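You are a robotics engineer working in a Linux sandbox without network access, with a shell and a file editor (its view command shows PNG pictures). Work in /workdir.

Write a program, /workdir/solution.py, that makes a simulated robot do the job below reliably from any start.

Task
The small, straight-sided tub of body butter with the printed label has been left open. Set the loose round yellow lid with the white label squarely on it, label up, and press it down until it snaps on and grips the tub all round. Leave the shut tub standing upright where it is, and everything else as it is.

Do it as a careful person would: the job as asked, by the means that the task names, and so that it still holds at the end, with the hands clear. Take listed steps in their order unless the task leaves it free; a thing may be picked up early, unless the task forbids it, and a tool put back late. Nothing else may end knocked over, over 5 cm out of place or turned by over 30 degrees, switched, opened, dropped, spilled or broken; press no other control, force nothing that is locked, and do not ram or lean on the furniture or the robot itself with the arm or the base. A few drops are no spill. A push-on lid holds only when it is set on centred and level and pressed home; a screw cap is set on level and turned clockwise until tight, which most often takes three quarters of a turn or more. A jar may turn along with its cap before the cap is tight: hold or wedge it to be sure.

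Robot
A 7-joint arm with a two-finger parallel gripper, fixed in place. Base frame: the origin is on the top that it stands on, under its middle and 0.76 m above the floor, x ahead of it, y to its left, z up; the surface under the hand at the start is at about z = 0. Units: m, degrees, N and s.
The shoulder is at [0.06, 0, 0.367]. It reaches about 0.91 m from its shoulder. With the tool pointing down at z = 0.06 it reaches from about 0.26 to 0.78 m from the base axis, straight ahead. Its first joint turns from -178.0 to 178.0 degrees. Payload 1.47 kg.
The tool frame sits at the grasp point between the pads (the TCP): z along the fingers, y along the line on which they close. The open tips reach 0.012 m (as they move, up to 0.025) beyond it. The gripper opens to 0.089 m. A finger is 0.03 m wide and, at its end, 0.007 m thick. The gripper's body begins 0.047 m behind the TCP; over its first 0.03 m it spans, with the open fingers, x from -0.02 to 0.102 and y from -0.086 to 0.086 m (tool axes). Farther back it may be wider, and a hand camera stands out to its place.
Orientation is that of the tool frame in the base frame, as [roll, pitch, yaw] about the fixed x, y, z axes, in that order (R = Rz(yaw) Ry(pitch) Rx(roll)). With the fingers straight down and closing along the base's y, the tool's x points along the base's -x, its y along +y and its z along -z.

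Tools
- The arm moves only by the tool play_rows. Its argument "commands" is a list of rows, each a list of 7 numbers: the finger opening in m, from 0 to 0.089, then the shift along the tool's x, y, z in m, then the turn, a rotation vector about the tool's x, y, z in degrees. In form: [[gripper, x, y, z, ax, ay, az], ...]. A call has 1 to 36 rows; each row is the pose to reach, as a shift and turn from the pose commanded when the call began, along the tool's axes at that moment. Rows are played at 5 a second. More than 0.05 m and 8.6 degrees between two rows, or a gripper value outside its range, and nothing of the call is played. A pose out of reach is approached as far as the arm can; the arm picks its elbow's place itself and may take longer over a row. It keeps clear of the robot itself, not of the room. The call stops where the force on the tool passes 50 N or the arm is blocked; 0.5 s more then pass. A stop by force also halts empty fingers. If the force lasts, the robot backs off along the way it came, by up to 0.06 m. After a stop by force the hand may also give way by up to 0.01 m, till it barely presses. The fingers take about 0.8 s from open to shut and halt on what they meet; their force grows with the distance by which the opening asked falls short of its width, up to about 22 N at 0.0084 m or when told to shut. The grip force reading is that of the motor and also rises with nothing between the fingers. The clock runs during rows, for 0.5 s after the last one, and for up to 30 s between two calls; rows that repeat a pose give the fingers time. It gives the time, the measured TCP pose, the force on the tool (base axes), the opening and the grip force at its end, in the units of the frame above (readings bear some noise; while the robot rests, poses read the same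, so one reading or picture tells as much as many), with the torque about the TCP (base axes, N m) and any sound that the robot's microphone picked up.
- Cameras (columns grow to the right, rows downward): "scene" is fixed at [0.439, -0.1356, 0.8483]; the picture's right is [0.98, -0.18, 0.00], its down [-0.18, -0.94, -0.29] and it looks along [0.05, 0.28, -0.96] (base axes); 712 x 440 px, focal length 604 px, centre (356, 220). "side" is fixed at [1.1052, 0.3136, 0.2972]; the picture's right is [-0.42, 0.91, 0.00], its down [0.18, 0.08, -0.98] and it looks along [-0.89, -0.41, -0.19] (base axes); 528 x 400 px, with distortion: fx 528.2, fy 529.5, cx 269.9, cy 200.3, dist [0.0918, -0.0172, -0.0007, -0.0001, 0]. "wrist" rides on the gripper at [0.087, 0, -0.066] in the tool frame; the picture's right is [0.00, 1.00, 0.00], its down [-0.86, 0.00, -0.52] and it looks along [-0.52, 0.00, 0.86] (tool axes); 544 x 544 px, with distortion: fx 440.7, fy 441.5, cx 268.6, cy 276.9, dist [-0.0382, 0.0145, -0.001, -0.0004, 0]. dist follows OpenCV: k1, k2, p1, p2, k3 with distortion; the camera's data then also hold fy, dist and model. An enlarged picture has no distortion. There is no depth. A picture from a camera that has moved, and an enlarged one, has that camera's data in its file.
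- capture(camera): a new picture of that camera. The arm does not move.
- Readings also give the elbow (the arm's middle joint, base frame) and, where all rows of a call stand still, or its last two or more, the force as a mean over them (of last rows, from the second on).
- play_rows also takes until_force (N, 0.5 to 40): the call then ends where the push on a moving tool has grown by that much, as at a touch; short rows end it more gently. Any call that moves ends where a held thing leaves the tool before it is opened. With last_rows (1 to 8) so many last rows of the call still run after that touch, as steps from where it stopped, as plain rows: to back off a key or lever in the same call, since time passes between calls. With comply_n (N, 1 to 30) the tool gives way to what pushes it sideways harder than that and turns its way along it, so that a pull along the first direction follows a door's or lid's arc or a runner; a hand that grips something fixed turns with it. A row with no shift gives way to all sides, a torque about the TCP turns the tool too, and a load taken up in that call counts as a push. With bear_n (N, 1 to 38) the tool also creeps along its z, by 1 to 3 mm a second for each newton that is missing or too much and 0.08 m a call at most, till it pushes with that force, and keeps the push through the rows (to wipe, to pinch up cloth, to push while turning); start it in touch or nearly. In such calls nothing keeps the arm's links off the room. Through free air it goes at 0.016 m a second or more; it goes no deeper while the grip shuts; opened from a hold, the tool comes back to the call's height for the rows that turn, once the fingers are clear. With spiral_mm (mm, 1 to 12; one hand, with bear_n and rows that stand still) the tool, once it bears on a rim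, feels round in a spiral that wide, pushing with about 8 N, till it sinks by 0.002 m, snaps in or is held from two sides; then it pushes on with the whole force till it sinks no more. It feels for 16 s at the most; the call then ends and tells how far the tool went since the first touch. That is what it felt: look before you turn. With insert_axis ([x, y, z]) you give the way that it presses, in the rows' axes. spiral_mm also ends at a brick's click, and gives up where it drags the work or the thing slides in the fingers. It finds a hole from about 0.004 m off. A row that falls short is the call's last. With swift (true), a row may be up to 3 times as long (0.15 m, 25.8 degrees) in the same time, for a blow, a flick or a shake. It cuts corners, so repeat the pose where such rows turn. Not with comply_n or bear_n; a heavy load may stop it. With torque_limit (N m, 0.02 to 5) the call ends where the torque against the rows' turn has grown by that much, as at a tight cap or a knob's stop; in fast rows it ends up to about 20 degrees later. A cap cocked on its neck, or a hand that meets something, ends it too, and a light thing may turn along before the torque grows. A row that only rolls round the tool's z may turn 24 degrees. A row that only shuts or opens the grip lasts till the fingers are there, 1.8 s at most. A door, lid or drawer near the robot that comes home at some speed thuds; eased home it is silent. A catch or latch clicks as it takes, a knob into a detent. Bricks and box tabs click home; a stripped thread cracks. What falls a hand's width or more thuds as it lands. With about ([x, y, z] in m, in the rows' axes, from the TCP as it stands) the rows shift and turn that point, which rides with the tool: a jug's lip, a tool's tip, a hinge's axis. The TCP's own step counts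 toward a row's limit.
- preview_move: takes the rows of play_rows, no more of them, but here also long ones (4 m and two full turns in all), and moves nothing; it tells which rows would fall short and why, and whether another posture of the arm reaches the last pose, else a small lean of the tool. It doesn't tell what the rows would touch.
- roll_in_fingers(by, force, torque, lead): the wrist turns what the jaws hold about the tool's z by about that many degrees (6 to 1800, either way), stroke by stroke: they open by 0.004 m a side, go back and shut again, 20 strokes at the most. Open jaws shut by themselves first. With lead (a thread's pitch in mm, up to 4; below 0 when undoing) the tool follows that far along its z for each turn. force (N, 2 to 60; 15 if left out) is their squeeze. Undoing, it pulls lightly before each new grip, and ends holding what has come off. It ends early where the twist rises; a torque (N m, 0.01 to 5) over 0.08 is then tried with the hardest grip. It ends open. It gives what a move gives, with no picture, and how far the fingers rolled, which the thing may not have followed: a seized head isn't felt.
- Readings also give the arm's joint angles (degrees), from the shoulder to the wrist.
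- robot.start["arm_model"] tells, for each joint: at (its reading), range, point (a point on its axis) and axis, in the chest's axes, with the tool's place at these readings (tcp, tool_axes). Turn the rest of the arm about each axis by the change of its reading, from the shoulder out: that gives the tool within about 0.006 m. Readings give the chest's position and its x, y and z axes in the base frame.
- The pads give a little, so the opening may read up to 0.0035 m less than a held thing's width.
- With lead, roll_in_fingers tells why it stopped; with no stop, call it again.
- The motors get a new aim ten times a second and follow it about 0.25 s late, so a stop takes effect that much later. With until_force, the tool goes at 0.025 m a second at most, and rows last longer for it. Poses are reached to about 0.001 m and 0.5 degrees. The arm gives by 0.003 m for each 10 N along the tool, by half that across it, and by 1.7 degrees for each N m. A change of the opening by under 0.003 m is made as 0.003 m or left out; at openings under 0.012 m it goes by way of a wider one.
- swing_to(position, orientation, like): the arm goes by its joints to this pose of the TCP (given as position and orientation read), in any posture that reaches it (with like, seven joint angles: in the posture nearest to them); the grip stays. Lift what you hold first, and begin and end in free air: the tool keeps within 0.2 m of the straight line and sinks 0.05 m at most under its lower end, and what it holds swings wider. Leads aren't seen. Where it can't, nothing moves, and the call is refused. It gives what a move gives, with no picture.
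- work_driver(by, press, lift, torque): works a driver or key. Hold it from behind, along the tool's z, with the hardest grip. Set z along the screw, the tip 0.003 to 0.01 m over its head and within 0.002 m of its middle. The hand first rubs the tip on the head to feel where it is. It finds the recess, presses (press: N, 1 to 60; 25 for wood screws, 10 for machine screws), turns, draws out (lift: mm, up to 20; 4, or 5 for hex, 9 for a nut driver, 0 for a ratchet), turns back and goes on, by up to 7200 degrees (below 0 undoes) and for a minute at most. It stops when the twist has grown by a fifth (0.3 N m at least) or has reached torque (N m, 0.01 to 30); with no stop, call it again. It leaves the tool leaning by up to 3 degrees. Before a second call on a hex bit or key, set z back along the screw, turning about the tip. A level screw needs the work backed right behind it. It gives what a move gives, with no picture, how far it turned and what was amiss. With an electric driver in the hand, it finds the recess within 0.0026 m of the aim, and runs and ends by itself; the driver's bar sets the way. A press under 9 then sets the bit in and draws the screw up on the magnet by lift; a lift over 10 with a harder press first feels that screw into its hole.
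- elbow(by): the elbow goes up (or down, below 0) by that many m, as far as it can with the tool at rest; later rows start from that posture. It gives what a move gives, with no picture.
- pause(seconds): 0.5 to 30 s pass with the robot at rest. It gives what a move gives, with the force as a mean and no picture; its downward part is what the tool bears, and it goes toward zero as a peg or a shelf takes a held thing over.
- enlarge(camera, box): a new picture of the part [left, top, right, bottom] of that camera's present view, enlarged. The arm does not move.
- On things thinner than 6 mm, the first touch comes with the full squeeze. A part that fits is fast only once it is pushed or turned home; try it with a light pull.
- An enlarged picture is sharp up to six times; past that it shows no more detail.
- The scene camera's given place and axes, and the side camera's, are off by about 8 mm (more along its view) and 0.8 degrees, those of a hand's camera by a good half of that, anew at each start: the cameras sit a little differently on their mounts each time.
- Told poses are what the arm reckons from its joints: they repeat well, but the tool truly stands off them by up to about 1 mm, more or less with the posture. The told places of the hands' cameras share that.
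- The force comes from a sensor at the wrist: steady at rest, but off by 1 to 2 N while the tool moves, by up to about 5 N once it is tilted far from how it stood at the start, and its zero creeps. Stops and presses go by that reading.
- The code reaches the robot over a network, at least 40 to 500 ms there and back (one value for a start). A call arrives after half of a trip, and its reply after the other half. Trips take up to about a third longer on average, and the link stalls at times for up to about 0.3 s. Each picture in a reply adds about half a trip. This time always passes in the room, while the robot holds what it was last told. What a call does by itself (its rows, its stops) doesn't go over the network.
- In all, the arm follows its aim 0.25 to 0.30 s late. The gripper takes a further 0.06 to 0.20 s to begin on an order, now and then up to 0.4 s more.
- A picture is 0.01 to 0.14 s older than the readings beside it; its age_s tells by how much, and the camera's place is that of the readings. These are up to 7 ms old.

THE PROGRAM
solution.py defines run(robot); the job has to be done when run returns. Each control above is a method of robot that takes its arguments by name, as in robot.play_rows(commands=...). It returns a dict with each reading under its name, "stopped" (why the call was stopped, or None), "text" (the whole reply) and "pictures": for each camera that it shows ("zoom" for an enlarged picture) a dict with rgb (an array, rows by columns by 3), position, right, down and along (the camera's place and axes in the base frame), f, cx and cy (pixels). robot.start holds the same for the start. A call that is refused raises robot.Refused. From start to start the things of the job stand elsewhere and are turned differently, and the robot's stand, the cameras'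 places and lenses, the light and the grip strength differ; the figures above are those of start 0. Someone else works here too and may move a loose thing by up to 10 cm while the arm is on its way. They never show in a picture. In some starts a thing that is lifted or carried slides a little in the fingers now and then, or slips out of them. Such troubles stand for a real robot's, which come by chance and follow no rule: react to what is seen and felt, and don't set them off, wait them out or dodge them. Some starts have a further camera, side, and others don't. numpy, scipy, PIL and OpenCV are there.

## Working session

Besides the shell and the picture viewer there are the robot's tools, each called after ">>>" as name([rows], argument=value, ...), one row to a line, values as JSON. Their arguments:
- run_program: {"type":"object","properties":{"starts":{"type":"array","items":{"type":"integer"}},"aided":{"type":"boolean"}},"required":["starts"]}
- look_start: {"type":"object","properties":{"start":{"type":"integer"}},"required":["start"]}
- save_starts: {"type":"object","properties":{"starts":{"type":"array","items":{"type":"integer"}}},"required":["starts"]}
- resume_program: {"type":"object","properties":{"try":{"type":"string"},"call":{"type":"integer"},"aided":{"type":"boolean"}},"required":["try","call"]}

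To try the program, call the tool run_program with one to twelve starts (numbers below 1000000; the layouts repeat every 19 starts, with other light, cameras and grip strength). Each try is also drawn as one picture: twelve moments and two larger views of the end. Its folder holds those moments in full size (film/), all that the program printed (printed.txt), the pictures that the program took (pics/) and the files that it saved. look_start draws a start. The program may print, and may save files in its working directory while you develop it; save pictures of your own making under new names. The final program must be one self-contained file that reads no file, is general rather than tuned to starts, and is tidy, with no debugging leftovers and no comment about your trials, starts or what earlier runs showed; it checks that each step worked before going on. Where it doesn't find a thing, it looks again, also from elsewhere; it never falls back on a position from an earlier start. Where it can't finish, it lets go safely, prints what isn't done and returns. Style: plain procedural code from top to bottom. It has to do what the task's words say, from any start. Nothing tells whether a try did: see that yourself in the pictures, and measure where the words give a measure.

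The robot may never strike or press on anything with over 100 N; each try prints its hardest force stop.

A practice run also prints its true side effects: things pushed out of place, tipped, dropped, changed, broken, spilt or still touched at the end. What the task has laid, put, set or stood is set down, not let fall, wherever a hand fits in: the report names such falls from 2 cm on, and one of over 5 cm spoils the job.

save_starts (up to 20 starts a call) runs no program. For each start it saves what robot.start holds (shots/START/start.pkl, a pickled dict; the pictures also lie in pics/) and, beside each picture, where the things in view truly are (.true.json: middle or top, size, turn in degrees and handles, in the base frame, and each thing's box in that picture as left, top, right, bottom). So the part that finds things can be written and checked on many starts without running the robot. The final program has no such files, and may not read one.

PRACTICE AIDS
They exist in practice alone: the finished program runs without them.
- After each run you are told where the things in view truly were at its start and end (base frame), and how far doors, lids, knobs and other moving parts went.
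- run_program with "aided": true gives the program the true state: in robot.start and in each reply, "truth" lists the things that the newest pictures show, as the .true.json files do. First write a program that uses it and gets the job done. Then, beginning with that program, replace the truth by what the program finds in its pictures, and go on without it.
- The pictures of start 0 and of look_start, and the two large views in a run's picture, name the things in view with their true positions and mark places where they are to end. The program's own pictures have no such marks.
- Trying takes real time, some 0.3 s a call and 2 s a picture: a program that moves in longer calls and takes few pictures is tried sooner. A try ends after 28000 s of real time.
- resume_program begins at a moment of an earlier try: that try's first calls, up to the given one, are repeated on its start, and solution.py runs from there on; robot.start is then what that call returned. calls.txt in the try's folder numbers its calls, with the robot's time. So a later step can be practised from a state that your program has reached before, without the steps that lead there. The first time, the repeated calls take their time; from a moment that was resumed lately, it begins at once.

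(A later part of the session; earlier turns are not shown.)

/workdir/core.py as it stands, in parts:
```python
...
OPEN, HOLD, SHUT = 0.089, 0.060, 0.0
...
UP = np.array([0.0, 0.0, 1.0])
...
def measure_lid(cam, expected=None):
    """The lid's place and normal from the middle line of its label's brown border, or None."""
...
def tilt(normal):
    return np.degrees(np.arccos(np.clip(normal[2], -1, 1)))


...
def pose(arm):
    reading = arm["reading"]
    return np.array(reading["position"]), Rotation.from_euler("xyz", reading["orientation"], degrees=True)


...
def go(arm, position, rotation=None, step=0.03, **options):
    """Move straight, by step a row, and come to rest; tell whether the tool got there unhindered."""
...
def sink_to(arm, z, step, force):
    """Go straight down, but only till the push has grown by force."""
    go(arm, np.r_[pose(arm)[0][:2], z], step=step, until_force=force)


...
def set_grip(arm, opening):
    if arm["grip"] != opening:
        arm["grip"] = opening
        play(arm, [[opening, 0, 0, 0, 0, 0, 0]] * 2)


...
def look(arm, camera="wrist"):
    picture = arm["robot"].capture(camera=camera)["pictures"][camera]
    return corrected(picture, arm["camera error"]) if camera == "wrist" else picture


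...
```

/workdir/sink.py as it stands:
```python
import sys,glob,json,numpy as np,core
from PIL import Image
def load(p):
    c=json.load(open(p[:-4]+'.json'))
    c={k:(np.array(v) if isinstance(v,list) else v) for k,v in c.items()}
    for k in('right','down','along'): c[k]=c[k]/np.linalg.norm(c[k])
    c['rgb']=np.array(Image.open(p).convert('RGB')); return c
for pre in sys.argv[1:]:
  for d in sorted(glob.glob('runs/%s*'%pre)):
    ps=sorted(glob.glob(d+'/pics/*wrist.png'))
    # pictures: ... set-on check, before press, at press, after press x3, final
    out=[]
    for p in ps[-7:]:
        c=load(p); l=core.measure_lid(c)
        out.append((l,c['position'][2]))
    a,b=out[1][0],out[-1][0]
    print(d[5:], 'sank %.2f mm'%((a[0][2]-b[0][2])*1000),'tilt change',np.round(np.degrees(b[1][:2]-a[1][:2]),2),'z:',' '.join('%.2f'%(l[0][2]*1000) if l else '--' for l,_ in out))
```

>>> resume_program(try="028_start3304", call=45, aided=true)

```text
start 3304: the program ran to its end; ended at 129 s after 25 calls; force stops 0; side effects: none; picture: runs/030_start3304/film.png
truly, at the start (base frame, m): body butter middle [0.309, 0.096, 0.025], turned -98.0 degrees; lid middle [0.55, 0.02, 0.005], turned 0.0 degrees; highlighter middle [0.3, 0.256, 0.008], turned 172.0 degrees; highlighter middle [0.274, 0.25, 0.008], turned 177.0 degrees; yellow highlighter cap middle [0.307, 0.301, 0.007], turned 172.0 degrees; highlighter middle [0.248, 0.244, 0.008], turned -178.0 degrees; pink highlighter cap middle [0.277, 0.296, 0.007], turned 177.0 degrees; green highlighter cap middle [0.247, 0.29, 0.007], turned -178.0 degrees; white earphone case lid middle [0.325, 0.4, 0.021], turned to -0.0 degrees (shut 0.0, open 115.0); white earphone case middle [0.325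, 0.4, 0.007], turned 25.0 degrees; crusted cream lip oil cap middle [0.765, 0.309, 0.008], turned 171.0 degrees; crusted white lip tint cap middle [0.784, 0.311, 0.006], turned 172.0 degrees; sponge middle [0.13, 0.17, 0.013]; crusted cream lip oil middle [0.769, 0.333, 0.008], turned 171.0 degrees; yellow duck figure middle [0.317, 0.488, 0.028], turned 30.0 degrees; long red black-cap lip gloss cap middle [0.808, 0.315, 0.008], turned 173.0 degrees
truly, at the end (base frame, m): body butter middle [0.308, 0.095, 0.025], turned -98.0 degrees; lid middle [0.308, 0.095, 0.049], turned 19.0 degrees; highlighter middle [0.274, 0.25, 0.008], turned 177.0 degrees; highlighter middle [0.3, 0.256, 0.008], turned 172.0 degrees; highlighter middle [0.248, 0.244, 0.008], turned -178.0 degrees; sponge middle [0.13, 0.17, 0.013]; pink highlighter cap middle [0.277, 0.296, 0.007], turned 177.0 degrees; green highlighter cap middle [0.247, 0.29, 0.007], turned -178.0 degrees; yellow highlighter cap middle [0.307, 0.301, 0.007], turned 172.0 degrees; small white dish middle [0.13, 0.297, 0.015], turned 0.0 degrees; white earphone case lid middle [0.325, 0.4, 0.021], turned to -0.0 degrees (shut 0.0, open 115.0); white earphone case middle [0.325, 0.4, 0.007], turned 25.0 degrees; yellow duck figure middle [0.317, 0.488, 0.028], turned 30.0 degrees; face cloth middle [-0.107, 0.154, 0.003], its own corners [[-0.227, 0.027, 0.007], [0.003, 0.029, 0.003], [0.005, 0.266, 0.004], [-0.226, 0.263, 0.003]], 100% lying open; glue bottle middle [0.243, 0.538, 0.125], turned 20.0 degrees; cream pot lid middle [0.243, 0.538, 0.075], turned 0.0 degrees
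truly, parts that move: white earphone case lid turns from 0 (shut) to 115 (open) degrees: -0 at the start, -0 to -0 on the way, -0 at the end; lilac pill case lid turns from 0 (shut) to 115 (open) degrees: -0 at the start, -0 to -0 on the way, -0 at the end
time: 77.0
position: [0.3081, 0.0947, 0.0784]
orientation: [179.9, -0.2, 21.3]
force: [-0.4, 0.4, 2.3]
ft_torque: [-0.11, 0.05, 0.0]
opening: 0.0
grasp_force: 22.2
joint angles: [24.8, 3.8, -3.5, 169.5, 1.3, 6.6, -1.2]
elbow: [0.1261, 0.0271, 0.656]
joints allow a turn about the tool's z of: [230.0, -230.0]
chest position: [0.0001, 0.0001, 0.3671]
chest axes: [[1.0, 0.0, 0.0], [0.0, 1.0, 0.0], [0.0, 0.0, 1.0]]
heard: snap
stopped in row 15: the force on the tool changed by as much as was asked; the commanded pose now lies on the row's line, as far along as the tool got
start 77.0 [0.3081, 0.0947, 0.0784] [-0.4, 0.4, 2.3] snap stopped in row 15: the force on the tool changed by as much as was asked; the commanded pose now lies on the r [('b', [0.307, 0.095, 0.025]), ('l', [0.307, 0.095, 0.049])]
up 78.8 [0.3076, 0.0948, 0.1026] [0.2, 0.5, 0.0]   [('b', [0.307, 0.095, 0.025]), ('l', [0.307, 0.095, 0.049])]
   lid z 37.85 [-0.44 -0.4 ]
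press 20 90.4 [0.3086, 0.0951, 0.0784] [-0.2, 0.3, 2.2]  stopped in row 25: the force on the tool changed by as much as was asked; the commanded pose now lies on the r [('b', [0.307, 0.095, 0.025]), ('l', [0.307, 0.095, 0.049])]
hold 92.0 [0.3086, 0.0951, 0.0784] [0.2, 0.7, 1.7]   [('b', [0.307, 0.095, 0.025]), ('l', [0.307, 0.095, 0.049])]
up 93.8 [0.3075, 0.0941, 0.1027] [0.0, 0.1, 0.2]   [('b', [0.307, 0.095, 0.025]), ('l', [0.307, 0.095, 0.049])]
   lid z 37.91 [-0.47 -0.43]
press 30 105.8 [0.309, 0.0947, 0.0781] [-0.4, -0.4, 2.8]  stopped in row 29: the force on the tool changed by as much as was asked; the commanded pose now lies on the r [('b', [0.308, 0.095, 0.025]), ('l', [0.307, 0.095, 0.049])]
hold 107.3 [0.309, 0.0947, 0.0781] [-0.6, 0.2, 2.7]   [('b', [0.308, 0.095, 0.025]), ('l', [0.308, 0.095, 0.049])]
up 109.2 [0.3072, 0.0948, 0.1029] [-0.2, 0.5, 0.0]   [('b', [0.308, 0.095, 0.025]), ('l', [0.308, 0.095, 0.049])]
   lid z 37.99 [-0.49 -0.42]
press 38 121.8 [0.309, 0.0949, 0.0781] [-0.1, -0.2, 3.0]  stopped in row 32: the force on the tool changed by as much as was asked; the commanded pose now lies on the r [('b', [0.308, 0.095, 0.025]), ('l', [0.308, 0.095, 0.049])]
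hold 123.3 [0.309, 0.0949, 0.0781] [0.2, 1.0, 3.8]   [('b', [0.308, 0.095, 0.025]), ('l', [0.308, 0.095, 0.049])]
up 125.2 [0.3072, 0.0943, 0.1033] [0.5, -0.1, -0.1]   [('b', [0.308, 0.095, 0.025]), ('l', [0.308, 0.095, 0.049])]
   lid z 38.00 [-0.49 -0.4 ]
```

>>> resume_program(try="028_start3405", call=45, aided=true)

```text
start 3405: the program ran to its end; ended at 130 s after 25 calls; force stops 0; side effects: none; picture: runs/031_start3405/film.png
truly, at the start (base frame, m): body butter middle [0.428, 0.126, 0.025], turned 68.0 degrees; highlighter middle [0.3, 0.256, 0.008], turned 172.0 degrees; highlighter middle [0.274, 0.25, 0.008], turned 177.0 degrees; yellow highlighter cap middle [0.307, 0.301, 0.007], turned 172.0 degrees; pink highlighter cap middle [0.277, 0.296, 0.007], turned 177.0 degrees; highlighter middle [0.248, 0.244, 0.008], turned -178.0 degrees; green highlighter cap middle [0.247, 0.29, 0.007], turned -178.0 degrees; white earphone case lid middle [0.325, 0.4, 0.021], turned to -0.0 degrees (shut 0.0, open 115.0); lid middle [0.55, 0.02, 0.005], turned 0.0 degrees; white earphone case middle [0.325, 0.4, 0.007], turned 25.0 degrees; sponge middle [0.13, 0.17, 0.013]
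truly, at the end (base frame, m): body butter middle [0.431, 0.126, 0.025], turned 67.0 degrees; lid middle [0.431, 0.127, 0.049], turned 16.0 degrees; highlighter middle [0.3, 0.256, 0.008], turned 172.0 degrees; highlighter middle [0.274, 0.25, 0.008], turned 177.0 degrees; highlighter middle [0.248, 0.244, 0.008], turned -178.0 degrees; yellow highlighter cap middle [0.307, 0.301, 0.007], turned 172.0 degrees; pink highlighter cap middle [0.277, 0.296, 0.007], turned 177.0 degrees; green highlighter cap middle [0.247, 0.29, 0.007], turned -178.0 degrees; white earphone case lid middle [0.325, 0.4, 0.021], turned to -0.0 degrees (shut 0.0, open 115.0); white earphone case middle [0.325, 0.4, 0.007], turned 25.0 degrees; sponge middle [0.13, 0.17, 0.013]; yellow duck figure middle [0.317, 0.488, 0.028], turned 30.0 degrees; pink keepsake box lid middle [0.327, 0.548, 0.038], turned to -0.0 degrees (shut 0.0, open 115.0); pink keepsake box middle [0.327, 0.548, 0.014], turned 0.0 degrees; small white dish middle [0.13, 0.446, 0.015], turned 0.0 degrees
truly, parts that move: white earphone case lid turns from 0 (shut) to 115 (open) degrees: -0 at the start, -0 to -0 on the way, -0 at the end; pink keepsake box lid turns from 0 (shut) to 115 (open) degrees: -0 at the start, -0 to -0 on the way, -0 at the end
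time: 77.0
position: [0.4264, 0.1251, 0.0785]
orientation: [179.9, 0.0, 19.3]
force: [0.6, 0.5, 1.3]
ft_torque: [-0.01, -0.04, 0.01]
opening: 0.0
grasp_force: 17.4
joint angles: [58.0, 22.1, -33.6, 143.8, 35.0, 21.1, -26.0]
elbow: [0.165, 0.112, 0.6221]
joints allow a turn about the tool's z of: [220.0, -220.0]
chest position: [-0.0, 0.0, 0.367]
chest axes: [[1.0, 0.0, 0.0], [0.0, 1.0, 0.0], [0.0, 0.0, 1.0]]
heard: snap
stopped in row 16: the force on the tool changed by as much as was asked; the commanded pose now lies on the row's line, as far along as the tool got
start 77.0 [0.4264, 0.1251, 0.0785] [0.6, 0.5, 1.3] snap stopped in row 16: the force on the tool changed by as much as was asked; the commanded pose now lies on the r [('b', [0.428, 0.125, 0.025]), ('l', [0.427, 0.126, 0.049])]
up 78.8 [0.4252, 0.1249, 0.1029] [-0.1, 0.1, 0.0]   [('b', [0.427, 0.125, 0.025]), ('l', [0.427, 0.126, 0.049])]
   lid z 47.28 [ 0.16 -0.13]
press 20 90.9 [0.4278, 0.1252, 0.0785] [-0.4, 0.1, 2.4]  stopped in row 26: the force on the tool changed by as much as was asked; the commanded pose now lies on the r [('b', [0.428, 0.126, 0.025]), ('l', [0.428, 0.126, 0.049])]
hold 92.5 [0.4278, 0.1252, 0.0785] [-0.6, 0.3, 2.0]   [('b', [0.428, 0.126, 0.025]), ('l', [0.428, 0.126, 0.049])]
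up 94.3 [0.4256, 0.125, 0.1028] [-0.1, 0.1, 0.2]   [('b', [0.428, 0.126, 0.025]), ('l', [0.428, 0.126, 0.049])]
   lid z 47.23 [ 0.13 -0.13]
press 30 106.5 [0.4273, 0.1252, 0.0786] [0.1, 0.6, 3.0]  stopped in row 30: the force on the tool changed by as much as was asked; the commanded pose now lies on the r [('b', [0.43, 0.126, 0.025]), ('l', [0.429, 0.126, 0.049])]
hold 108.1 [0.4271, 0.1253, 0.0786] [1.2, -0.1, 3.4]   [('b', [0.43, 0.126, 0.025]), ('l', [0.429, 0.126, 0.049])]
up 110.0 [0.4256, 0.125, 0.102] [0.0, 0.1, 0.1]   [('b', [0.429, 0.126, 0.025]), ('l', [0.429, 0.126, 0.049])]
   lid z 47.17 [ 0.16 -0.13]
press 38 122.9 [0.4277, 0.1247, 0.0786] [-0.3, -0.4, 3.5]  stopped in row 34: the force on the tool changed by as much as was asked; the commanded pose now lies on the r [('b', [0.431, 0.126, 0.025]), ('l', [0.431, 0.127, 0.049])]
hold 124.5 [0.4273, 0.1251, 0.0785] [1.0, -0.6, 3.7]   [('b', [0.431, 0.126, 0.025]), ('l', [0.431, 0.127, 0.049])]
up 126.3 [0.4254, 0.1246, 0.1023] [0.4, 0.2, 0.2]   [('b', [0.431, 0.126, 0.025]), ('l', [0.431, 0.127, 0.049])]
   lid z 47.20 [ 0.17 -0.11]
```

```bash
cd /workdir && cat > exp8.py <<'E'

# ---- experiment: force against depth
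def run(robot):
    arm={"robot":robot,"reading":robot.start,"grip":SHUT,"camera error":np.zeros(6),"lid":None,"tub":None,"bad yaws":[]}
    here=pose(arm)[0]
    for k in range(40):
        r=robot.play_rows(commands=[[0,0,0,0.0005,0,0,0]]*2)
        print(k,'%.1f'%(r['position'][2]*1000),r['force'][2],r.get('heard',''),end=' | ')
        if r['force'][2]>26: break
    arm['reading']=r
    go(arm,here+0.02*UP,step=0.008)
    set_grip(arm,OPEN)
    l=measure_lid(look(arm)); print('\n   lid z %.2f'%(l[0][2]*1000),np.round(np.degrees(l[1][:2]),2))
E
cat core.py exp8.py > solution.py
```

```text
(no output)
```

>>> resume_program(try="028_start3405", call=43)

```text
start 3405: the program ran to its end; ended at 110 s after 35 calls; force stops 0; side effects: none; picture: runs/032_start3405/film.png
truly, at the start (base frame, m): body butter middle [0.428, 0.126, 0.025], turned 68.0 degrees; highlighter middle [0.3, 0.256, 0.008], turned 172.0 degrees; highlighter middle [0.274, 0.25, 0.008], turned 177.0 degrees; yellow highlighter cap middle [0.307, 0.301, 0.007], turned 172.0 degrees; pink highlighter cap middle [0.277, 0.296, 0.007], turned 177.0 degrees; highlighter middle [0.248, 0.244, 0.008], turned -178.0 degrees; green highlighter cap middle [0.247, 0.29, 0.007], turned -178.0 degrees; white earphone case lid middle [0.325, 0.4, 0.021], turned to -0.0 degrees (shut 0.0, open 115.0); lid middle [0.55, 0.02, 0.005], turned 0.0 degrees; white earphone case middle [0.325, 0.4, 0.007], turned 25.0 degrees; sponge middle [0.13, 0.17, 0.013]
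truly, at the end (base frame, m): body butter middle [0.426, 0.126, 0.025], turned 68.0 degrees; lid middle [0.426, 0.126, 0.048], turned 16.0 degrees; highlighter middle [0.3, 0.256, 0.008], turned 172.0 degrees; highlighter middle [0.274, 0.25, 0.008], turned 177.0 degrees; highlighter middle [0.248, 0.244, 0.008], turned -178.0 degrees; yellow highlighter cap middle [0.307, 0.301, 0.007], turned 172.0 degrees; pink highlighter cap middle [0.277, 0.296, 0.007], turned 177.0 degrees; green highlighter cap middle [0.247, 0.29, 0.007], turned -178.0 degrees; white earphone case lid middle [0.325, 0.4, 0.021], turned to -0.0 degrees (shut 0.0, open 115.0); white earphone case middle [0.325, 0.4, 0.007], turned 25.0 degrees; sponge middle [0.13, 0.17, 0.013]; yellow duck figure middle [0.317, 0.488, 0.028], turned 30.0 degrees; pink keepsake box lid middle [0.327, 0.548, 0.038], turned to -0.0 degrees (shut 0.0, open 115.0); pink keepsake box middle [0.327, 0.548, 0.014], turned 0.0 degrees; small white dish middle [0.13, 0.446, 0.015], turned 0.0 degrees
truly, parts that move: white earphone case lid turns from 0 (shut) to 115 (open) degrees: -0 at the start, -0 to -0 on the way, -0 at the end; pink keepsake box lid turns from 0 (shut) to 115 (open) degrees: -0 at the start, -0 to -0 on the way, -0 at the end
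0 82.1 0.4  | 1 82.2 0.2  | 2 81.2 0.5  | 3 81.2 0.3  | 4 80.1 0.0  | 5 80.2 0.3  | 6 78.9 0.0  | 7 79.0 0.0  | 8 78.4 1.5  | 9 78.4 1.4  | 10 78.2 2.4  | 11 78.2 2.6  | 12 78.1 5.9  | 13 78.1 5.8  | 14 78.0 7.9  | 15 78.3 7.7  | 16 78.1 10.7  | 17 78.1 10.5  | 18 77.0 11.5 snap | 19 77.0 11.6  | 20 77.0 14.3  | 21 77.0 14.1  | 22 77.0 14.1  | 23 76.9 17.3  | 24 76.9 17.2  | 25 76.8 20.3  | 26 76.8 20.3  | 27 76.7 22.3  | 28 76.7 22.0  | 29 76.7 25.4  | 30 76.7 25.1  | 31 76.8 28.4  | 
   lid z 45.95 [ 0.17 -0.12]
```

>>> resume_program(try="028_start3304", call=43)

```text
start 3304: the program ran to its end; ended at 108 s after 33 calls; force stops 0; side effects: none; picture: runs/033_start3304/film.png
truly, at the start (base frame, m): body butter middle [0.309, 0.096, 0.025], turned -98.0 degrees; lid middle [0.55, 0.02, 0.005], turned 0.0 degrees; highlighter middle [0.3, 0.256, 0.008], turned 172.0 degrees; highlighter middle [0.274, 0.25, 0.008], turned 177.0 degrees; yellow highlighter cap middle [0.307, 0.301, 0.007], turned 172.0 degrees; highlighter middle [0.248, 0.244, 0.008], turned -178.0 degrees; pink highlighter cap middle [0.277, 0.296, 0.007], turned 177.0 degrees; green highlighter cap middle [0.247, 0.29, 0.007], turned -178.0 degrees; white earphone case lid middle [0.325, 0.4, 0.021], turned to -0.0 degrees (shut 0.0, open 115.0); white earphone case middle [0.325, 0.4, 0.007], turned 25.0 degrees; crusted cream lip oil cap middle [0.765, 0.309, 0.008], turned 171.0 degrees; crusted white lip tint cap middle [0.784, 0.311, 0.006], turned 172.0 degrees; sponge middle [0.13, 0.17, 0.013]; crusted cream lip oil middle [0.769, 0.333, 0.008], turned 171.0 degrees; yellow duck figure middle [0.317, 0.488, 0.028], turned 30.0 degrees; long red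 black-cap lip gloss cap middle [0.808, 0.315, 0.008], turned 173.0 degrees
truly, at the end (base frame, m): body butter middle [0.308, 0.096, 0.025], turned -98.0 degrees; lid middle [0.308, 0.096, 0.048], turned 19.0 degrees; highlighter middle [0.274, 0.25, 0.008], turned 177.0 degrees; highlighter middle [0.248, 0.244, 0.008], turned -178.0 degrees; highlighter middle [0.3, 0.256, 0.008], turned 172.0 degrees; sponge middle [0.13, 0.17, 0.013]; pink highlighter cap middle [0.277, 0.296, 0.007], turned 177.0 degrees; green highlighter cap middle [0.247, 0.29, 0.007], turned -178.0 degrees; yellow highlighter cap middle [0.307, 0.301, 0.007], turned 172.0 degrees; small white dish middle [0.13, 0.297, 0.015], turned 0.0 degrees; white earphone case lid middle [0.325, 0.4, 0.021], turned to -0.0 degrees (shut 0.0, open 115.0); white earphone case middle [0.325, 0.4, 0.007], turned 25.0 degrees; yellow duck figure middle [0.317, 0.488, 0.028], turned 30.0 degrees; face cloth middle [-0.107, 0.154, 0.003], its own corners [[-0.227, 0.027, 0.007], [0.003, 0.029, 0.003], [0.005, 0.266, 0.004], [-0.226, 0.263, 0.003]], 100% lying open; glue bottle middle [0.243, 0.538, 0.125], turned 20.0 degrees; cream pot lid middle [0.243, 0.538, 0.075], turned 0.0 degrees
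truly, parts that move: white earphone case lid turns from 0 (shut) to 115 (open) degrees: -0 at the start, -0 to -0 on the way, -0 at the end; lilac pill case lid turns from 0 (shut) to 115 (open) degrees: -0 at the start, -0 to -0 on the way, -0 at the end
0 82.6 -0.2  | 1 81.5 0.0  | 2 81.5 0.0  | 3 80.6 0.0  | 4 80.6 0.0  | 5 79.5 0.0  | 6 79.6 0.1  | 7 78.5 0.1  | 8 78.5 0.4  | 9 78.3 2.9  | 10 78.3 2.5  | 11 78.1 5.8  | 12 78.1 6.5  | 13 78.1 6.4  | 14 78.0 9.5  | 15 78.0 9.3  | 16 77.8 11.8  | 17 77.8 11.7  | 18 76.9 12.5 snap | 19 76.9 12.5  | 20 76.8 16.1  | 21 76.8 15.8  | 22 76.8 18.4  | 23 76.8 18.4  | 24 76.7 21.8  | 25 76.6 21.5  | 26 76.6 21.4  | 27 76.6 24.9  | 28 76.6 24.8  | 29 76.5 28.2  | 
   lid z 36.69 [-0.42 -0.42]
```

```bash
cd /workdir && cat > exp9.py <<'E'

# ---- experiment: one press
import time
def run(robot):
    arm={"robot":robot,"reading":robot.start,"grip":SHUT,"camera error":np.zeros(6),"lid":None,"tub":None,"bad yaws":[]}
    here=pose(arm)[0]
    look(arm)
    sink_to(arm,here[2]-0.027,0.0008,FORCE)
    r=arm['reading']; print(r['time'],r['position'],r['force'],r.get('heard'),r['stopped'][:20])
E
(cat core.py; echo FORCE=20; cat exp9.py) > solution.py
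```

```text
(no output)
```

>>> resume_program(try="028_start3405", call=43)

```text
start 3405: the program ran to its end; ended at 77 s after 2 calls; force stops 0; side effects: body butter/cap is still touched; picture: runs/034_start3405/film.png
truly, at the start (base frame, m): body butter middle [0.428, 0.126, 0.025], turned 68.0 degrees; highlighter middle [0.3, 0.256, 0.008], turned 172.0 degrees; highlighter middle [0.274, 0.25, 0.008], turned 177.0 degrees; yellow highlighter cap middle [0.307, 0.301, 0.007], turned 172.0 degrees; pink highlighter cap middle [0.277, 0.296, 0.007], turned 177.0 degrees; highlighter middle [0.248, 0.244, 0.008], turned -178.0 degrees; green highlighter cap middle [0.247, 0.29, 0.007], turned -178.0 degrees; white earphone case lid middle [0.325, 0.4, 0.021], turned to -0.0 degrees (shut 0.0, open 115.0); lid middle [0.55, 0.02, 0.005], turned 0.0 degrees; white earphone case middle [0.325, 0.4, 0.007], turned 25.0 degrees; sponge middle [0.13, 0.17, 0.013]
truly, at the end (base frame, m): body butter middle [0.428, 0.125, 0.025], turned 68.0 degrees; lid middle [0.427, 0.126, 0.049], turned 16.0 degrees; highlighter middle [0.3, 0.256, 0.008], turned 172.0 degrees; highlighter middle [0.274, 0.25, 0.008], turned 177.0 degrees; highlighter middle [0.248, 0.244, 0.008], turned -178.0 degrees; yellow highlighter cap middle [0.307, 0.301, 0.007], turned 172.0 degrees; pink highlighter cap middle [0.277, 0.296, 0.007], turned 177.0 degrees; green highlighter cap middle [0.247, 0.29, 0.007], turned -178.0 degrees; white earphone case lid middle [0.325, 0.4, 0.021], turned to -0.0 degrees (shut 0.0, open 115.0); white earphone case middle [0.325, 0.4, 0.007], turned 25.0 degrees; sponge middle [0.13, 0.17, 0.013]; yellow duck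 figure middle [0.317, 0.488, 0.028], turned 30.0 degrees; pink keepsake box lid middle [0.327, 0.548, 0.038], turned to -0.0 degrees (shut 0.0, open 115.0); pink keepsake box middle [0.327, 0.548, 0.014], turned 0.0 degrees; small white dish middle [0.13, 0.446, 0.015], turned 0.0 degrees
truly, parts that move: white earphone case lid turns from 0 (shut) to 115 (open) degrees: -0 at the start, -0 to -0 on the way, -0 at the end; pink keepsake box lid turns from 0 (shut) to 115 (open) degrees: -0 at the start, -0 to -0 on the way, -0 at the end
77.1 [0.4264, 0.125, 0.0785] [0.8, 0.6, 1.4] snap stopped in row 16: t
```

>>> resume_program(try="028_start3304", call=43)

```text
start 3304: the program ran to its end; ended at 77 s after 2 calls; force stops 0; side effects: body butter/cap is still touched; picture: runs/035_start3304/film.png
truly, at the start (base frame, m): body butter middle [0.309, 0.096, 0.025], turned -98.0 degrees; lid middle [0.55, 0.02, 0.005], turned 0.0 degrees; highlighter middle [0.3, 0.256, 0.008], turned 172.0 degrees; highlighter middle [0.274, 0.25, 0.008], turned 177.0 degrees; yellow highlighter cap middle [0.307, 0.301, 0.007], turned 172.0 degrees; highlighter middle [0.248, 0.244, 0.008], turned -178.0 degrees; pink highlighter cap middle [0.277, 0.296, 0.007], turned 177.0 degrees; green highlighter cap middle [0.247, 0.29, 0.007], turned -178.0 degrees; white earphone case lid middle [0.325, 0.4, 0.021], turned to -0.0 degrees (shut 0.0, open 115.0); white earphone case middle [0.325, 0.4, 0.007], turned 25.0 degrees; crusted cream lip oil cap middle [0.765, 0.309, 0.008], turned 171.0 degrees; crusted white lip tint cap middle [0.784, 0.311, 0.006], turned 172.0 degrees; sponge middle [0.13, 0.17, 0.013]; crusted cream lip oil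 middle [0.769, 0.333, 0.008], turned 171.0 degrees; yellow duck figure middle [0.317, 0.488, 0.028], turned 30.0 degrees; long red black-cap lip gloss cap middle [0.808, 0.315, 0.008], turned 173.0 degrees
truly, at the end (base frame, m): body butter middle [0.307, 0.095, 0.025], turned -98.0 degrees; lid middle [0.307, 0.095, 0.048], turned 19.0 degrees; highlighter middle [0.274, 0.25, 0.008], turned 177.0 degrees; highlighter middle [0.3, 0.256, 0.008], turned 172.0 degrees; highlighter middle [0.248, 0.244, 0.008], turned -178.0 degrees; sponge middle [0.13, 0.17, 0.013]; pink highlighter cap middle [0.277, 0.296, 0.007], turned 177.0 degrees; green highlighter cap middle [0.247, 0.29, 0.007], turned -178.0 degrees; yellow highlighter cap middle [0.307, 0.301, 0.007], turned 172.0 degrees; small white dish middle [0.13, 0.297, 0.015], turned 0.0 degrees; white earphone case lid middle [0.325, 0.4, 0.021], turned to -0.0 degrees (shut 0.0, open 115.0); white earphone case middle [0.325, 0.4, 0.007], turned 25.0 degrees; yellow duck figure middle [0.317, 0.488, 0.028], turned 30.0 degrees; face cloth middle [-0.107, 0.154, 0.003], its own corners [[-0.227, 0.027, 0.007], [0.003, 0.029, 0.003], [0.005, 0.266, 0.004], [-0.226, 0.263, 0.003]], 100% lying open; cream pot lid middle [0.243, 0.538, 0.075], turned 0.0 degrees; glue bottle middle [0.243, 0.538, 0.125], turned 20.0 degrees
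truly, parts that move: white earphone case lid turns from 0 (shut) to 115 (open) degrees: -0 at the start, -0 to -0 on the way, -0 at the end
77.5 [0.3082, 0.0948, 0.0771] [-0.6, 0.6, 2.6] snap stopped in row 17: t
```

```bash
cd /workdir && (cat core.py; echo FORCE=30; cat exp9.py) > solution.py
```

```text
(no output)
```

>>> resume_program(try="028_start3405", call=43)

```text
start 3405: the program ran to its end; ended at 78 s after 2 calls; force stops 0; side effects: body butter/cap is still touched; picture: runs/036_start3405/film.png
truly, at the start (base frame, m): body butter middle [0.428, 0.126, 0.025], turned 68.0 degrees; highlighter middle [0.3, 0.256, 0.008], turned 172.0 degrees; highlighter middle [0.274, 0.25, 0.008], turned 177.0 degrees; yellow highlighter cap middle [0.307, 0.301, 0.007], turned 172.0 degrees; pink highlighter cap middle [0.277, 0.296, 0.007], turned 177.0 degrees; highlighter middle [0.248, 0.244, 0.008], turned -178.0 degrees; green highlighter cap middle [0.247, 0.29, 0.007], turned -178.0 degrees; white earphone case lid middle [0.325, 0.4, 0.021], turned to -0.0 degrees (shut 0.0, open 115.0); lid middle [0.55, 0.02, 0.005], turned 0.0 degrees; white earphone case middle [0.325, 0.4, 0.007], turned 25.0 degrees; sponge middle [0.13, 0.17, 0.013]
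truly, at the end (base frame, m): body butter middle [0.428, 0.125, 0.025], turned 68.0 degrees; lid middle [0.428, 0.126, 0.049], turned 16.0 degrees; highlighter middle [0.3, 0.256, 0.008], turned 172.0 degrees; highlighter middle [0.274, 0.25, 0.008], turned 177.0 degrees; highlighter middle [0.248, 0.244, 0.008], turned -178.0 degrees; yellow highlighter cap middle [0.307, 0.301, 0.007], turned 172.0 degrees; pink highlighter cap middle [0.277, 0.296, 0.007], turned 177.0 degrees; green highlighter cap middle [0.247, 0.29, 0.007], turned -178.0 degrees; white earphone case lid middle [0.325, 0.4, 0.021], turned to -0.0 degrees (shut 0.0, open 115.0); white earphone case middle [0.325, 0.4, 0.007], turned 25.0 degrees; sponge middle [0.13, 0.17, 0.013]; yellow duck figure middle [0.317, 0.488, 0.028], turned 30.0 degrees; pink keepsake box lid middle [0.327, 0.548, 0.038], turned to -0.0 degrees (shut 0.0, open 115.0); pink keepsake box middle [0.327, 0.548, 0.014], turned 0.0 degrees; small white dish middle [0.13, 0.446, 0.015], turned 0.0 degrees
truly, parts that move: white earphone case lid turns from 0 (shut) to 115 (open) degrees: -0 at the start, -0 to -0 on the way, -0 at the end; pink keepsake box lid turns from 0 (shut) to 115 (open) degrees: -0 at the start, -0 to -0 on the way, -0 at the end
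77.9 [0.4267, 0.1251, 0.0785] [0.4, 0.4, 2.3] snap stopped in row 20: t
```

```bash
cd /workdir && cat > exp9.py <<'E'

# ---- experiment: one press
def run(robot):
    arm={"robot":robot,"reading":robot.start,"grip":SHUT,"camera error":np.zeros(6),"lid":None,"tub":None,"bad yaws":[]}
    here=pose(arm)[0]
    sink_to(arm,here[2]-0.027,STEP,FORCE)
    r=arm['reading']; print('sunk %.1f'%((here[2]-r['position'][2])*1000),r['position'][2],r['force'][2],r.get('heard'),r['stopped'][:18])
E
(cat core.py; echo FORCE,STEP=18,0.004; cat exp9.py) > solution.py
```

```text
(no output)
```

>>> resume_program(try="028_start3506", call=43)

```text
start 3506: the program ran to its end; ended at 75 s after 1 calls; force stops 0; side effects: body butter/cap is still touched; picture: runs/037_start3506/film.png
truly, at the start (base frame, m): body butter middle [0.451, 0.083, 0.025], turned 113.0 degrees; lid middle [0.55, 0.02, 0.005], turned 0.0 degrees
truly, at the end (base frame, m): body butter middle [0.45, 0.082, 0.025], turned 113.0 degrees; lid middle [0.45, 0.082, 0.048], turned 10.0 degrees; highlighter middle [0.3, 0.256, 0.008], turned 172.0 degrees; highlighter middle [0.274, 0.25, 0.008], turned 177.0 degrees; highlighter middle [0.248, 0.244, 0.008], turned -178.0 degrees; yellow highlighter cap middle [0.307, 0.301, 0.007], turned 172.0 degrees; pink highlighter cap middle [0.277, 0.296, 0.007], turned 177.0 degrees; green highlighter cap middle [0.247, 0.29, 0.007], turned -178.0 degrees; sponge middle [0.13, 0.17, 0.013]; white earphone case lid middle [0.325, 0.4, 0.021], turned to -0.0 degrees (shut 0.0, open 115.0); white earphone case middle [0.325, 0.4, 0.007], turned 25.0 degrees; crusted cream lip oil cap middle [0.765, 0.309, 0.008], turned 171.0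 degrees; crusted white lip tint cap middle [0.784, 0.311, 0.006], turned 172.0 degrees; crusted cream lip oil middle [0.769, 0.333, 0.008], turned 171.0 degrees; long red black-cap lip gloss cap middle [0.808, 0.315, 0.008], turned 173.0 degrees; short pink black-cap lip gloss cap middle [0.822, 0.298, 0.008], turned 173.0 degrees
truly, parts that move: white earphone case lid turns from 0 (shut) to 115 (open) degrees: -0 at the start, -0 to -0 on the way, -0 at the end
sunk 5.8 0.0771 1.5 snap stopped in row 5:
```

>>> resume_program(try="028_start4011", call=43)

```text
start 4011: the program ran to its end; ended at 73 s after 1 calls; force stops 0; side effects: body butter/cap is still touched; picture: runs/038_start4011/film.png
truly, at the start (base frame, m): body butter middle [0.612, 0.077, 0.025], turned 112.0 degrees; lid middle [0.55, -0.03, 0.005], turned 0.0 degrees
truly, at the end (base frame, m): body butter middle [0.612, 0.077, 0.025], turned 112.0 degrees; lid middle [0.612, 0.077, 0.048], turned 11.0 degrees; crusted cream lip oil cap middle [0.765, 0.259, 0.008], turned 171.0 degrees; crusted white lip tint cap middle [0.784, 0.261, 0.006], turned 172.0 degrees; crusted cream lip oil middle [0.769, 0.283, 0.008], turned 171.0 degrees; crusted white lip tint middle [0.788, 0.287, 0.006], turned 172.0 degrees; highlighter middle [0.3, 0.206, 0.008], turned 172.0 degrees; yellow highlighter cap middle [0.307, 0.251, 0.007], turned 172.0 degrees; highlighter middle [0.274, 0.2, 0.008], turned 177.0 degrees; pink highlighter cap middle [0.277, 0.246, 0.007], turned 177.0 degrees; highlighter middle [0.248, 0.194, 0.008], turned -178.0 degrees; white earphone case lid middle [0.325, 0.35, 0.021], turned to -0.0 degrees (shut 0.0, open 115.0);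 white earphone case middle [0.325, 0.35, 0.007], turned 25.0 degrees; green highlighter cap middle [0.247, 0.24, 0.007], turned -178.0 degrees
truly, parts that move: white earphone case lid turns from 0 (shut) to 115 (open) degrees: -0 at the start, -0 to -0 on the way, -0 at the end
sunk 5.8 0.0774 1.1 snap stopped in row 5:
```

>>> resume_program(try="027_start213", call=43)

```text
start 213: the program ran to its end; ended at 74 s after 1 calls; force stops 0; side effects: body butter/cap is still touched; picture: runs/039_start213/film.png
truly, at the start (base frame, m): body butter middle [0.428, 0.126, 0.025], turned 68.0 degrees; lid middle [0.55, 0.02, 0.005], turned 0.0 degrees
truly, at the end (base frame, m): body butter middle [0.428, 0.126, 0.025], turned 68.0 degrees; lid middle [0.428, 0.126, 0.048], turned 12.0 degrees; highlighter middle [0.3, 0.256, 0.008], turned 172.0 degrees; highlighter middle [0.274, 0.25, 0.008], turned 177.0 degrees; highlighter middle [0.248, 0.244, 0.008], turned -178.0 degrees; yellow highlighter cap middle [0.307, 0.301, 0.007], turned 172.0 degrees; pink highlighter cap middle [0.277, 0.296, 0.007], turned 177.0 degrees; green highlighter cap middle [0.247, 0.29, 0.007], turned -178.0 degrees; white earphone case lid middle [0.325, 0.4, 0.021], turned to -0.0 degrees (shut 0.0, open 115.0); white earphone case middle [0.325, 0.4, 0.007], turned 25.0 degrees; sponge middle [0.13, 0.17, 0.013]; yellow duck figure middle [0.317, 0.488, 0.028], turned 30.0 degrees; crusted cream lip oil cap middle [0.765, 0.309, 0.008], turned 171.0 degrees; crusted white lip tint cap middle [0.784, 0.311, 0.006], turned 172.0 degrees; crusted cream lip oil middle [0.769, 0.333, 0.008], turned 171.0 degrees; panda figure middle [0.413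, 0.539, 0.039], turned 0.0 degrees
truly, parts that move: white earphone case lid turns from 0 (shut) to 115 (open) degrees: -0 at the start, -0 to -0 on the way, -0 at the end
sunk 5.8 0.0773 2.0 snap stopped in row 5:
```

>>> resume_program(try="027_start216", call=43)

```text
start 216: the program ran to its end; ended at 79 s after 1 calls; force stops 0; side effects: body butter/cap is still touched; picture: runs/040_start216/film.png
truly, at the start (base frame, m): body butter middle [0.291, 0.074, 0.025], turned -58.0 degrees; lid middle [0.233, 0.233, 0.005], turned 135.0 degrees
truly, at the end (base frame, m): body butter middle [0.288, 0.074, 0.025], turned -58.0 degrees; lid middle [0.288, 0.074, 0.048], turned 54.0 degrees; highlighter middle [0.243, -0.11, 0.008], turned -53.0 degrees; highlighter middle [0.266, -0.125, 0.008], turned -48.0 degrees; highlighter middle [0.288, -0.139, 0.008], turned -43.0 degrees; yellow highlighter cap middle [0.207, -0.137, 0.007], turned -53.0 degrees; pink highlighter cap middle [0.231, -0.155, 0.007], turned -48.0 degrees; green highlighter cap middle [0.257, -0.172, 0.007], turned -43.0 degrees; sponge middle [0.424, -0.17, 0.013]; white earphone case lid middle [0.124, -0.194, 0.021], turned to -0.0 degrees (shut 0.0, open 115.0); white earphone case middle [0.124, -0.194, 0.007], turned 160.0 degrees; yellow duck figure middle [0.067, -0.262, 0.028], turned 165.0 degrees; crusted cream lip oil cap middle [-0.123, 0.181, 0.008], turned -54.0 degrees; crusted white lip tint cap middle [-0.138, 0.193, 0.006], turned -53.0 degrees; small white dish middle [0.238, -0.356, 0.015], turned 135.0 degrees; crusted cream lip oil middle [-0.142, 0.167, 0.008], turned -54.0 degrees
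truly, parts that move: white earphone case lid turns from 0 (shut) to 115 (open) degrees: -0 at the start, -0 to -0 on the way, -0 at the end
sunk 5.1 0.0774 2.1 snap stopped in row 4:
```

```bash
cd /workdir && cat > exp10.py <<'E'

# ---- experiment: the ramp cut short
def run(robot):
    arm={"robot":robot,"reading":robot.start,"grip":SHUT,"camera error":np.zeros(6),"lid":None,"tub":None,"bad yaws":[]}
    here,turned=pose(arm)
    look(arm)
    d=turned.inv().apply([0,0,-0.027/34])
    r=robot.play_rows(commands=[[0,*(d*k).tolist(),0,0,0] for k in range(1,N+1)],until_force=30)
    for k in range(7):
        print(N+k,'%.1f'%(r['position'][2]*1000),r['force'],r.get('heard',''),end=' | ')
        r=robot.play_rows(commands=[[0,*d.tolist(),0,0,0]])
E
(cat core.py; echo N=12; cat exp10.py) > solution.py
```

```text
(no output)
```

>>> resume_program(try="028_start3405", call=43)

```text
start 3405: the program ran to its end; ended at 82 s after 9 calls; force stops 0; side effects: body butter/cap is still touched; picture: runs/041_start3405/film.png
truly, at the start (base frame, m): body butter middle [0.428, 0.126, 0.025], turned 68.0 degrees; highlighter middle [0.3, 0.256, 0.008], turned 172.0 degrees; highlighter middle [0.274, 0.25, 0.008], turned 177.0 degrees; yellow highlighter cap middle [0.307, 0.301, 0.007], turned 172.0 degrees; pink highlighter cap middle [0.277, 0.296, 0.007], turned 177.0 degrees; highlighter middle [0.248, 0.244, 0.008], turned -178.0 degrees; green highlighter cap middle [0.247, 0.29, 0.007], turned -178.0 degrees; white earphone case lid middle [0.325, 0.4, 0.021], turned to -0.0 degrees (shut 0.0, open 115.0); lid middle [0.55, 0.02, 0.005], turned 0.0 degrees; white earphone case middle [0.325, 0.4, 0.007], turned 25.0 degrees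; sponge middle [0.13, 0.17, 0.013]
truly, at the end (base frame, m): body butter middle [0.428, 0.126, 0.025], turned 68.0 degrees; lid middle [0.428, 0.126, 0.048], turned 16.0 degrees; highlighter middle [0.3, 0.256, 0.008], turned 172.0 degrees; highlighter middle [0.274, 0.25, 0.008], turned 177.0 degrees; highlighter middle [0.248, 0.244, 0.008], turned -178.0 degrees; yellow highlighter cap middle [0.307, 0.301, 0.007], turned 172.0 degrees; pink highlighter cap middle [0.277, 0.296, 0.007], turned 177.0 degrees; green highlighter cap middle [0.247, 0.29, 0.007], turned -178.0 degrees; white earphone case lid middle [0.325, 0.4, 0.021], turned to -0.0 degrees (shut 0.0, open 115.0); white earphone case middle [0.325, 0.4, 0.007], turned 25.0 degrees; sponge middle [0.13, 0.17, 0.013]; yellow duck figure middle [0.317, 0.488, 0.028], turned 30.0 degrees; pink keepsake box lid middle [0.327, 0.548, 0.038], turned to -0.0 degrees (shut 0.0, open 115.0); pink keepsake box middle [0.327, 0.548, 0.014], turned 0.0 degrees; small white dish middle [0.13, 0.446, 0.015], turned 0.0 degrees
truly, parts that move: white earphone case lid turns from 0 (shut) to 115 (open) degrees: -0 at the start, -0 to -0 on the way, -0 at the end; pink keepsake box lid turns from 0 (shut) to 115 (open) degrees: -0 at the start, -0 to -0 on the way, -0 at the end
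12 77.1 [-2.9, -0.8, 11.3] snap | 13 77.0 [-2.9, -0.8, 11.4]  | 14 77.0 [-3.7, -0.6, 14.0]  | 15 76.9 [-4.5, -0.9, 17.1]  | 16 76.9 [-4.6, -2.6, 20.1]  | 17 76.9 [-4.5, -2.3, 19.8]  | 18 76.8 [-5.7, -2.6, 22.9]  |
```

```bash
cd /workdir && sed -i 's/range(7)/range(2)/' exp10.py && (cat core.py; echo N=13; cat exp10.py) > solution.py
```

```text
(no output)
```

>>> resume_program(try="028_start3405", call=43)

```text
start 3405: the program ran to its end; ended at 78 s after 4 calls; force stops 0; side effects: body butter/cap is still touched; picture: runs/042_start3405/film.png
truly, at the start (base frame, m): body butter middle [0.428, 0.126, 0.025], turned 68.0 degrees; highlighter middle [0.3, 0.256, 0.008], turned 172.0 degrees; highlighter middle [0.274, 0.25, 0.008], turned 177.0 degrees; yellow highlighter cap middle [0.307, 0.301, 0.007], turned 172.0 degrees; pink highlighter cap middle [0.277, 0.296, 0.007], turned 177.0 degrees; highlighter middle [0.248, 0.244, 0.008], turned -178.0 degrees; green highlighter cap middle [0.247, 0.29, 0.007], turned -178.0 degrees; white earphone case lid middle [0.325, 0.4, 0.021], turned to -0.0 degrees (shut 0.0, open 115.0); lid middle [0.55, 0.02, 0.005], turned 0.0 degrees; white earphone case middle [0.325, 0.4, 0.007], turned 25.0 degrees; sponge middle [0.13, 0.17, 0.013]
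truly, at the end (base frame, m): body butter middle [0.428, 0.125, 0.025], turned 68.0 degrees; lid middle [0.428, 0.126, 0.049], turned 16.0 degrees; highlighter middle [0.3, 0.256, 0.008], turned 172.0 degrees; highlighter middle [0.274, 0.25, 0.008], turned 177.0 degrees; highlighter middle [0.248, 0.244, 0.008], turned -178.0 degrees; yellow highlighter cap middle [0.307, 0.301, 0.007], turned 172.0 degrees; pink highlighter cap middle [0.277, 0.296, 0.007], turned 177.0 degrees; green highlighter cap middle [0.247, 0.29, 0.007], turned -178.0 degrees; white earphone case lid middle [0.325, 0.4, 0.021], turned to -0.0 degrees (shut 0.0, open 115.0); white earphone case middle [0.325, 0.4, 0.007], turned 25.0 degrees; sponge middle [0.13, 0.17, 0.013]; yellow duck figure middle [0.317, 0.488, 0.028], turned 30.0 degrees; pink keepsake box lid middle [0.327, 0.548, 0.038], turned to -0.0 degrees (shut 0.0, open 115.0); pink keepsake box middle [0.327, 0.548, 0.014], turned 0.0 degrees; small white dish middle [0.13, 0.446, 0.015], turned 0.0 degrees
truly, parts that move: white earphone case lid turns from 0 (shut) to 115 (open) degrees: -0 at the start, -0 to -0 on the way, -0 at the end; pink keepsake box lid turns from 0 (shut) to 115 (open) degrees: -0 at the start, -0 to -0 on the way, -0 at the end
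13 78.1 [-3.6, -1.6, 16.9] snap | 14 78.1 [-3.9, -0.9, 16.6]  |
```

View /workdir/runs/028_start3809/film.png

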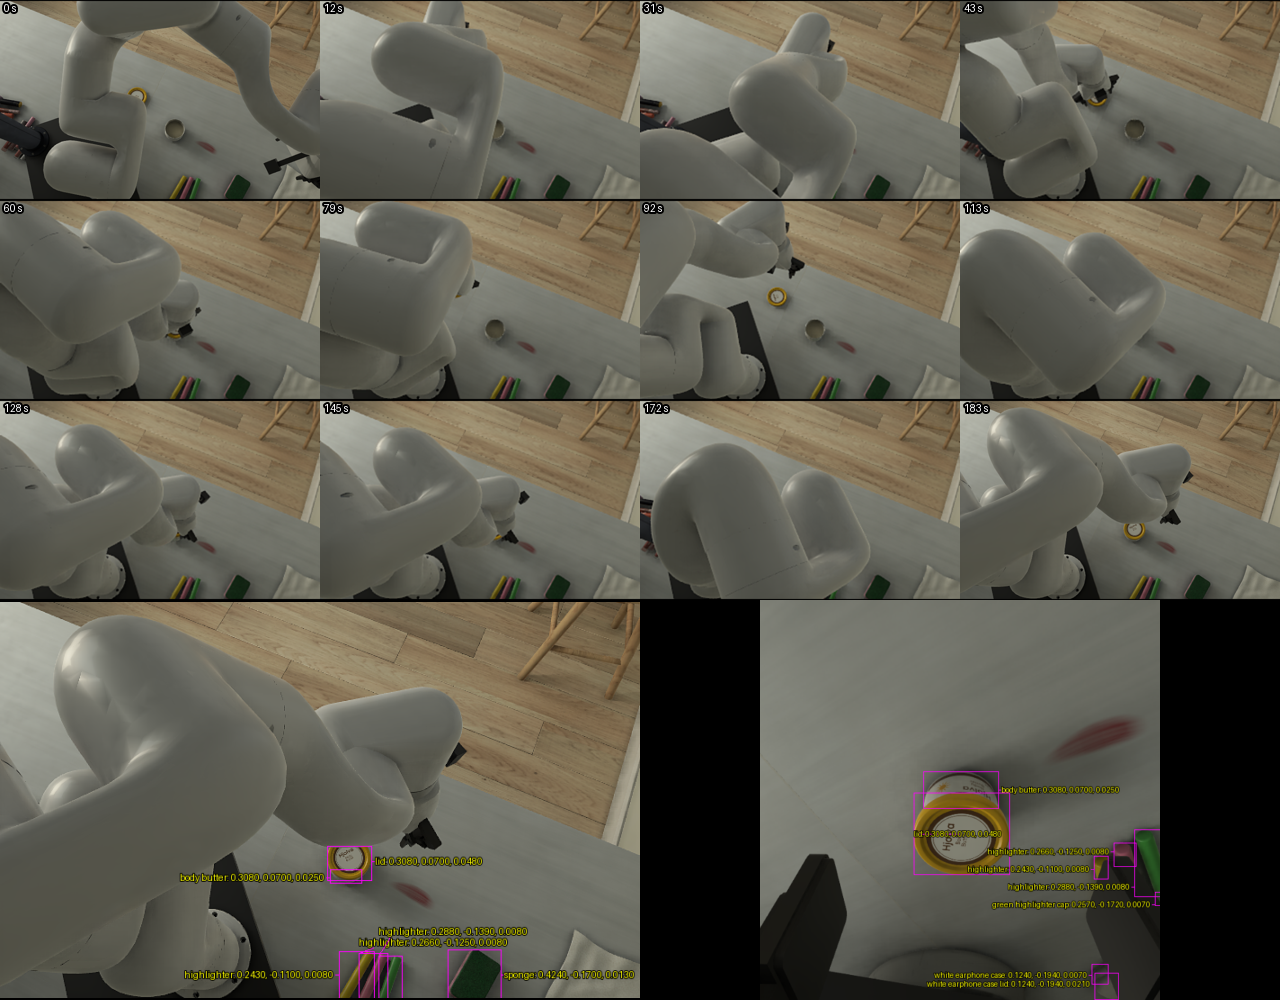

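```bash
cd /workdir && cp core.py solution.py && cmp solution.py runs/028_start3809/solution.py && echo same; cat > seq.py <<'E'
import sys,glob,numpy as np,core
from sink import load
for d in sys.argv[2:]:
    print(d)
    for p in sorted(glob.glob('runs/'+d+'/pics/*wrist.png'))[6:]:
        c=load(p); l=core.measure_lid(c)
        print('  ',p[-13:-10],'cam z %.3f'%c['position'][2], (np.round(l[0],3).tolist(),round(core.tilt(l[1]))) if l else None)
E
sed -i 's/^for pre in sys.argv\[1:\]:/for pre in sys.argv[1:] if __name__=="__main__" else []:/' sink.py; python seq.py x 028_start3809 028_start3607
```

```text
same
028_start3809
   021 cam z 0.237 None
   025 cam z 0.237 ([0.238, 0.235, -0.003], 1)
   026 cam z 0.237 ([0.238, 0.236, -0.003], 1)
   028 cam z 0.157 ([0.236, 0.237, -0.003], 0)
   033 cam z 0.086 ([0.236, 0.237, -0.003], 0)
   038 cam z 0.171 ([0.238, 0.235, 0.082], 0)
   043 cam z 0.148 ([0.314, 0.075, 0.059], 0)
   049 cam z 0.127 ([0.313, 0.079, 0.045], 4)
   050 cam z 0.127 None
   062 cam z 0.236 ([0.238, 0.235, -0.003], 0)
   063 cam z 0.236 ([0.238, 0.235, -0.003], 0)
   065 cam z 0.157 ([0.236, 0.237, -0.003], 0)
   069 cam z 0.086 ([0.237, 0.237, -0.003], 0)
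   074 cam z 0.172 ([0.277, 0.147, 0.083], 1)
   080 cam z 0.170 ([0.312, 0.074, 0.081], 0)
   081 cam z 0.169 ([0.312, 0.074, 0.081], 0)
   086 cam z 0.170 ([0.314, 0.067, 0.081], 0)
   092 cam z 0.131 ([0.311, 0.068, 0.042], 1)
   097 cam z 0.237 ([0.311, 0.069, 0.041], 0)
   102 cam z 0.149 None
   106 cam z 0.166 ([0.313, 0.068, 0.04], 0)
   109 cam z 0.160 ([0.313, 0.068, 0.041], 0)
   112 cam z 0.130 ([0.313, 0.068, 0.041], 0)
   123 cam z 0.237 ([0.312, 0.069, 0.04], 0)
028_start3607
   019 cam z 0.237 None
   021 cam z 0.237 ([0.6, -0.027, 0.001], 0)
   022 cam z 0.237 ([0.6, -0.027, 0.001], 0)
   024 cam z 0.157 ([0.6, -0.028, 0.001], 0)
   029 cam z 0.087 ([0.6, -0.028, 0.001], 0)
   035 cam z 0.237 ([0.598, -0.032, 0.001], 0)
   036 cam z 0.237 ([0.598, -0.032, 0.001], 0)
   038 cam z 0.158 ([0.598, -0.032, 0.001], 0)
   042 cam z 0.086 ([0.598, -0.033, 0.001], 0)
   047 cam z 0.172 ([0.643, 0.077, 0.087], 0)
   052 cam z 0.171 ([0.674, 0.15, 0.086], 0)
   059 cam z 0.131 ([0.671, 0.149, 0.046], 0)
   064 cam z 0.237 ([0.671, 0.15, 0.045], 0)
   069 cam z 0.149 None
   074 cam z 0.166 ([0.674, 0.15, 0.044], 0)
   076 cam z 0.160 ([0.674, 0.15, 0.044], 0)
   080 cam z 0.130 ([0.673, 0.15, 0.044], 0)
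   091 cam z 0.237 ([0.674, 0.151, 0.044], 0)
```

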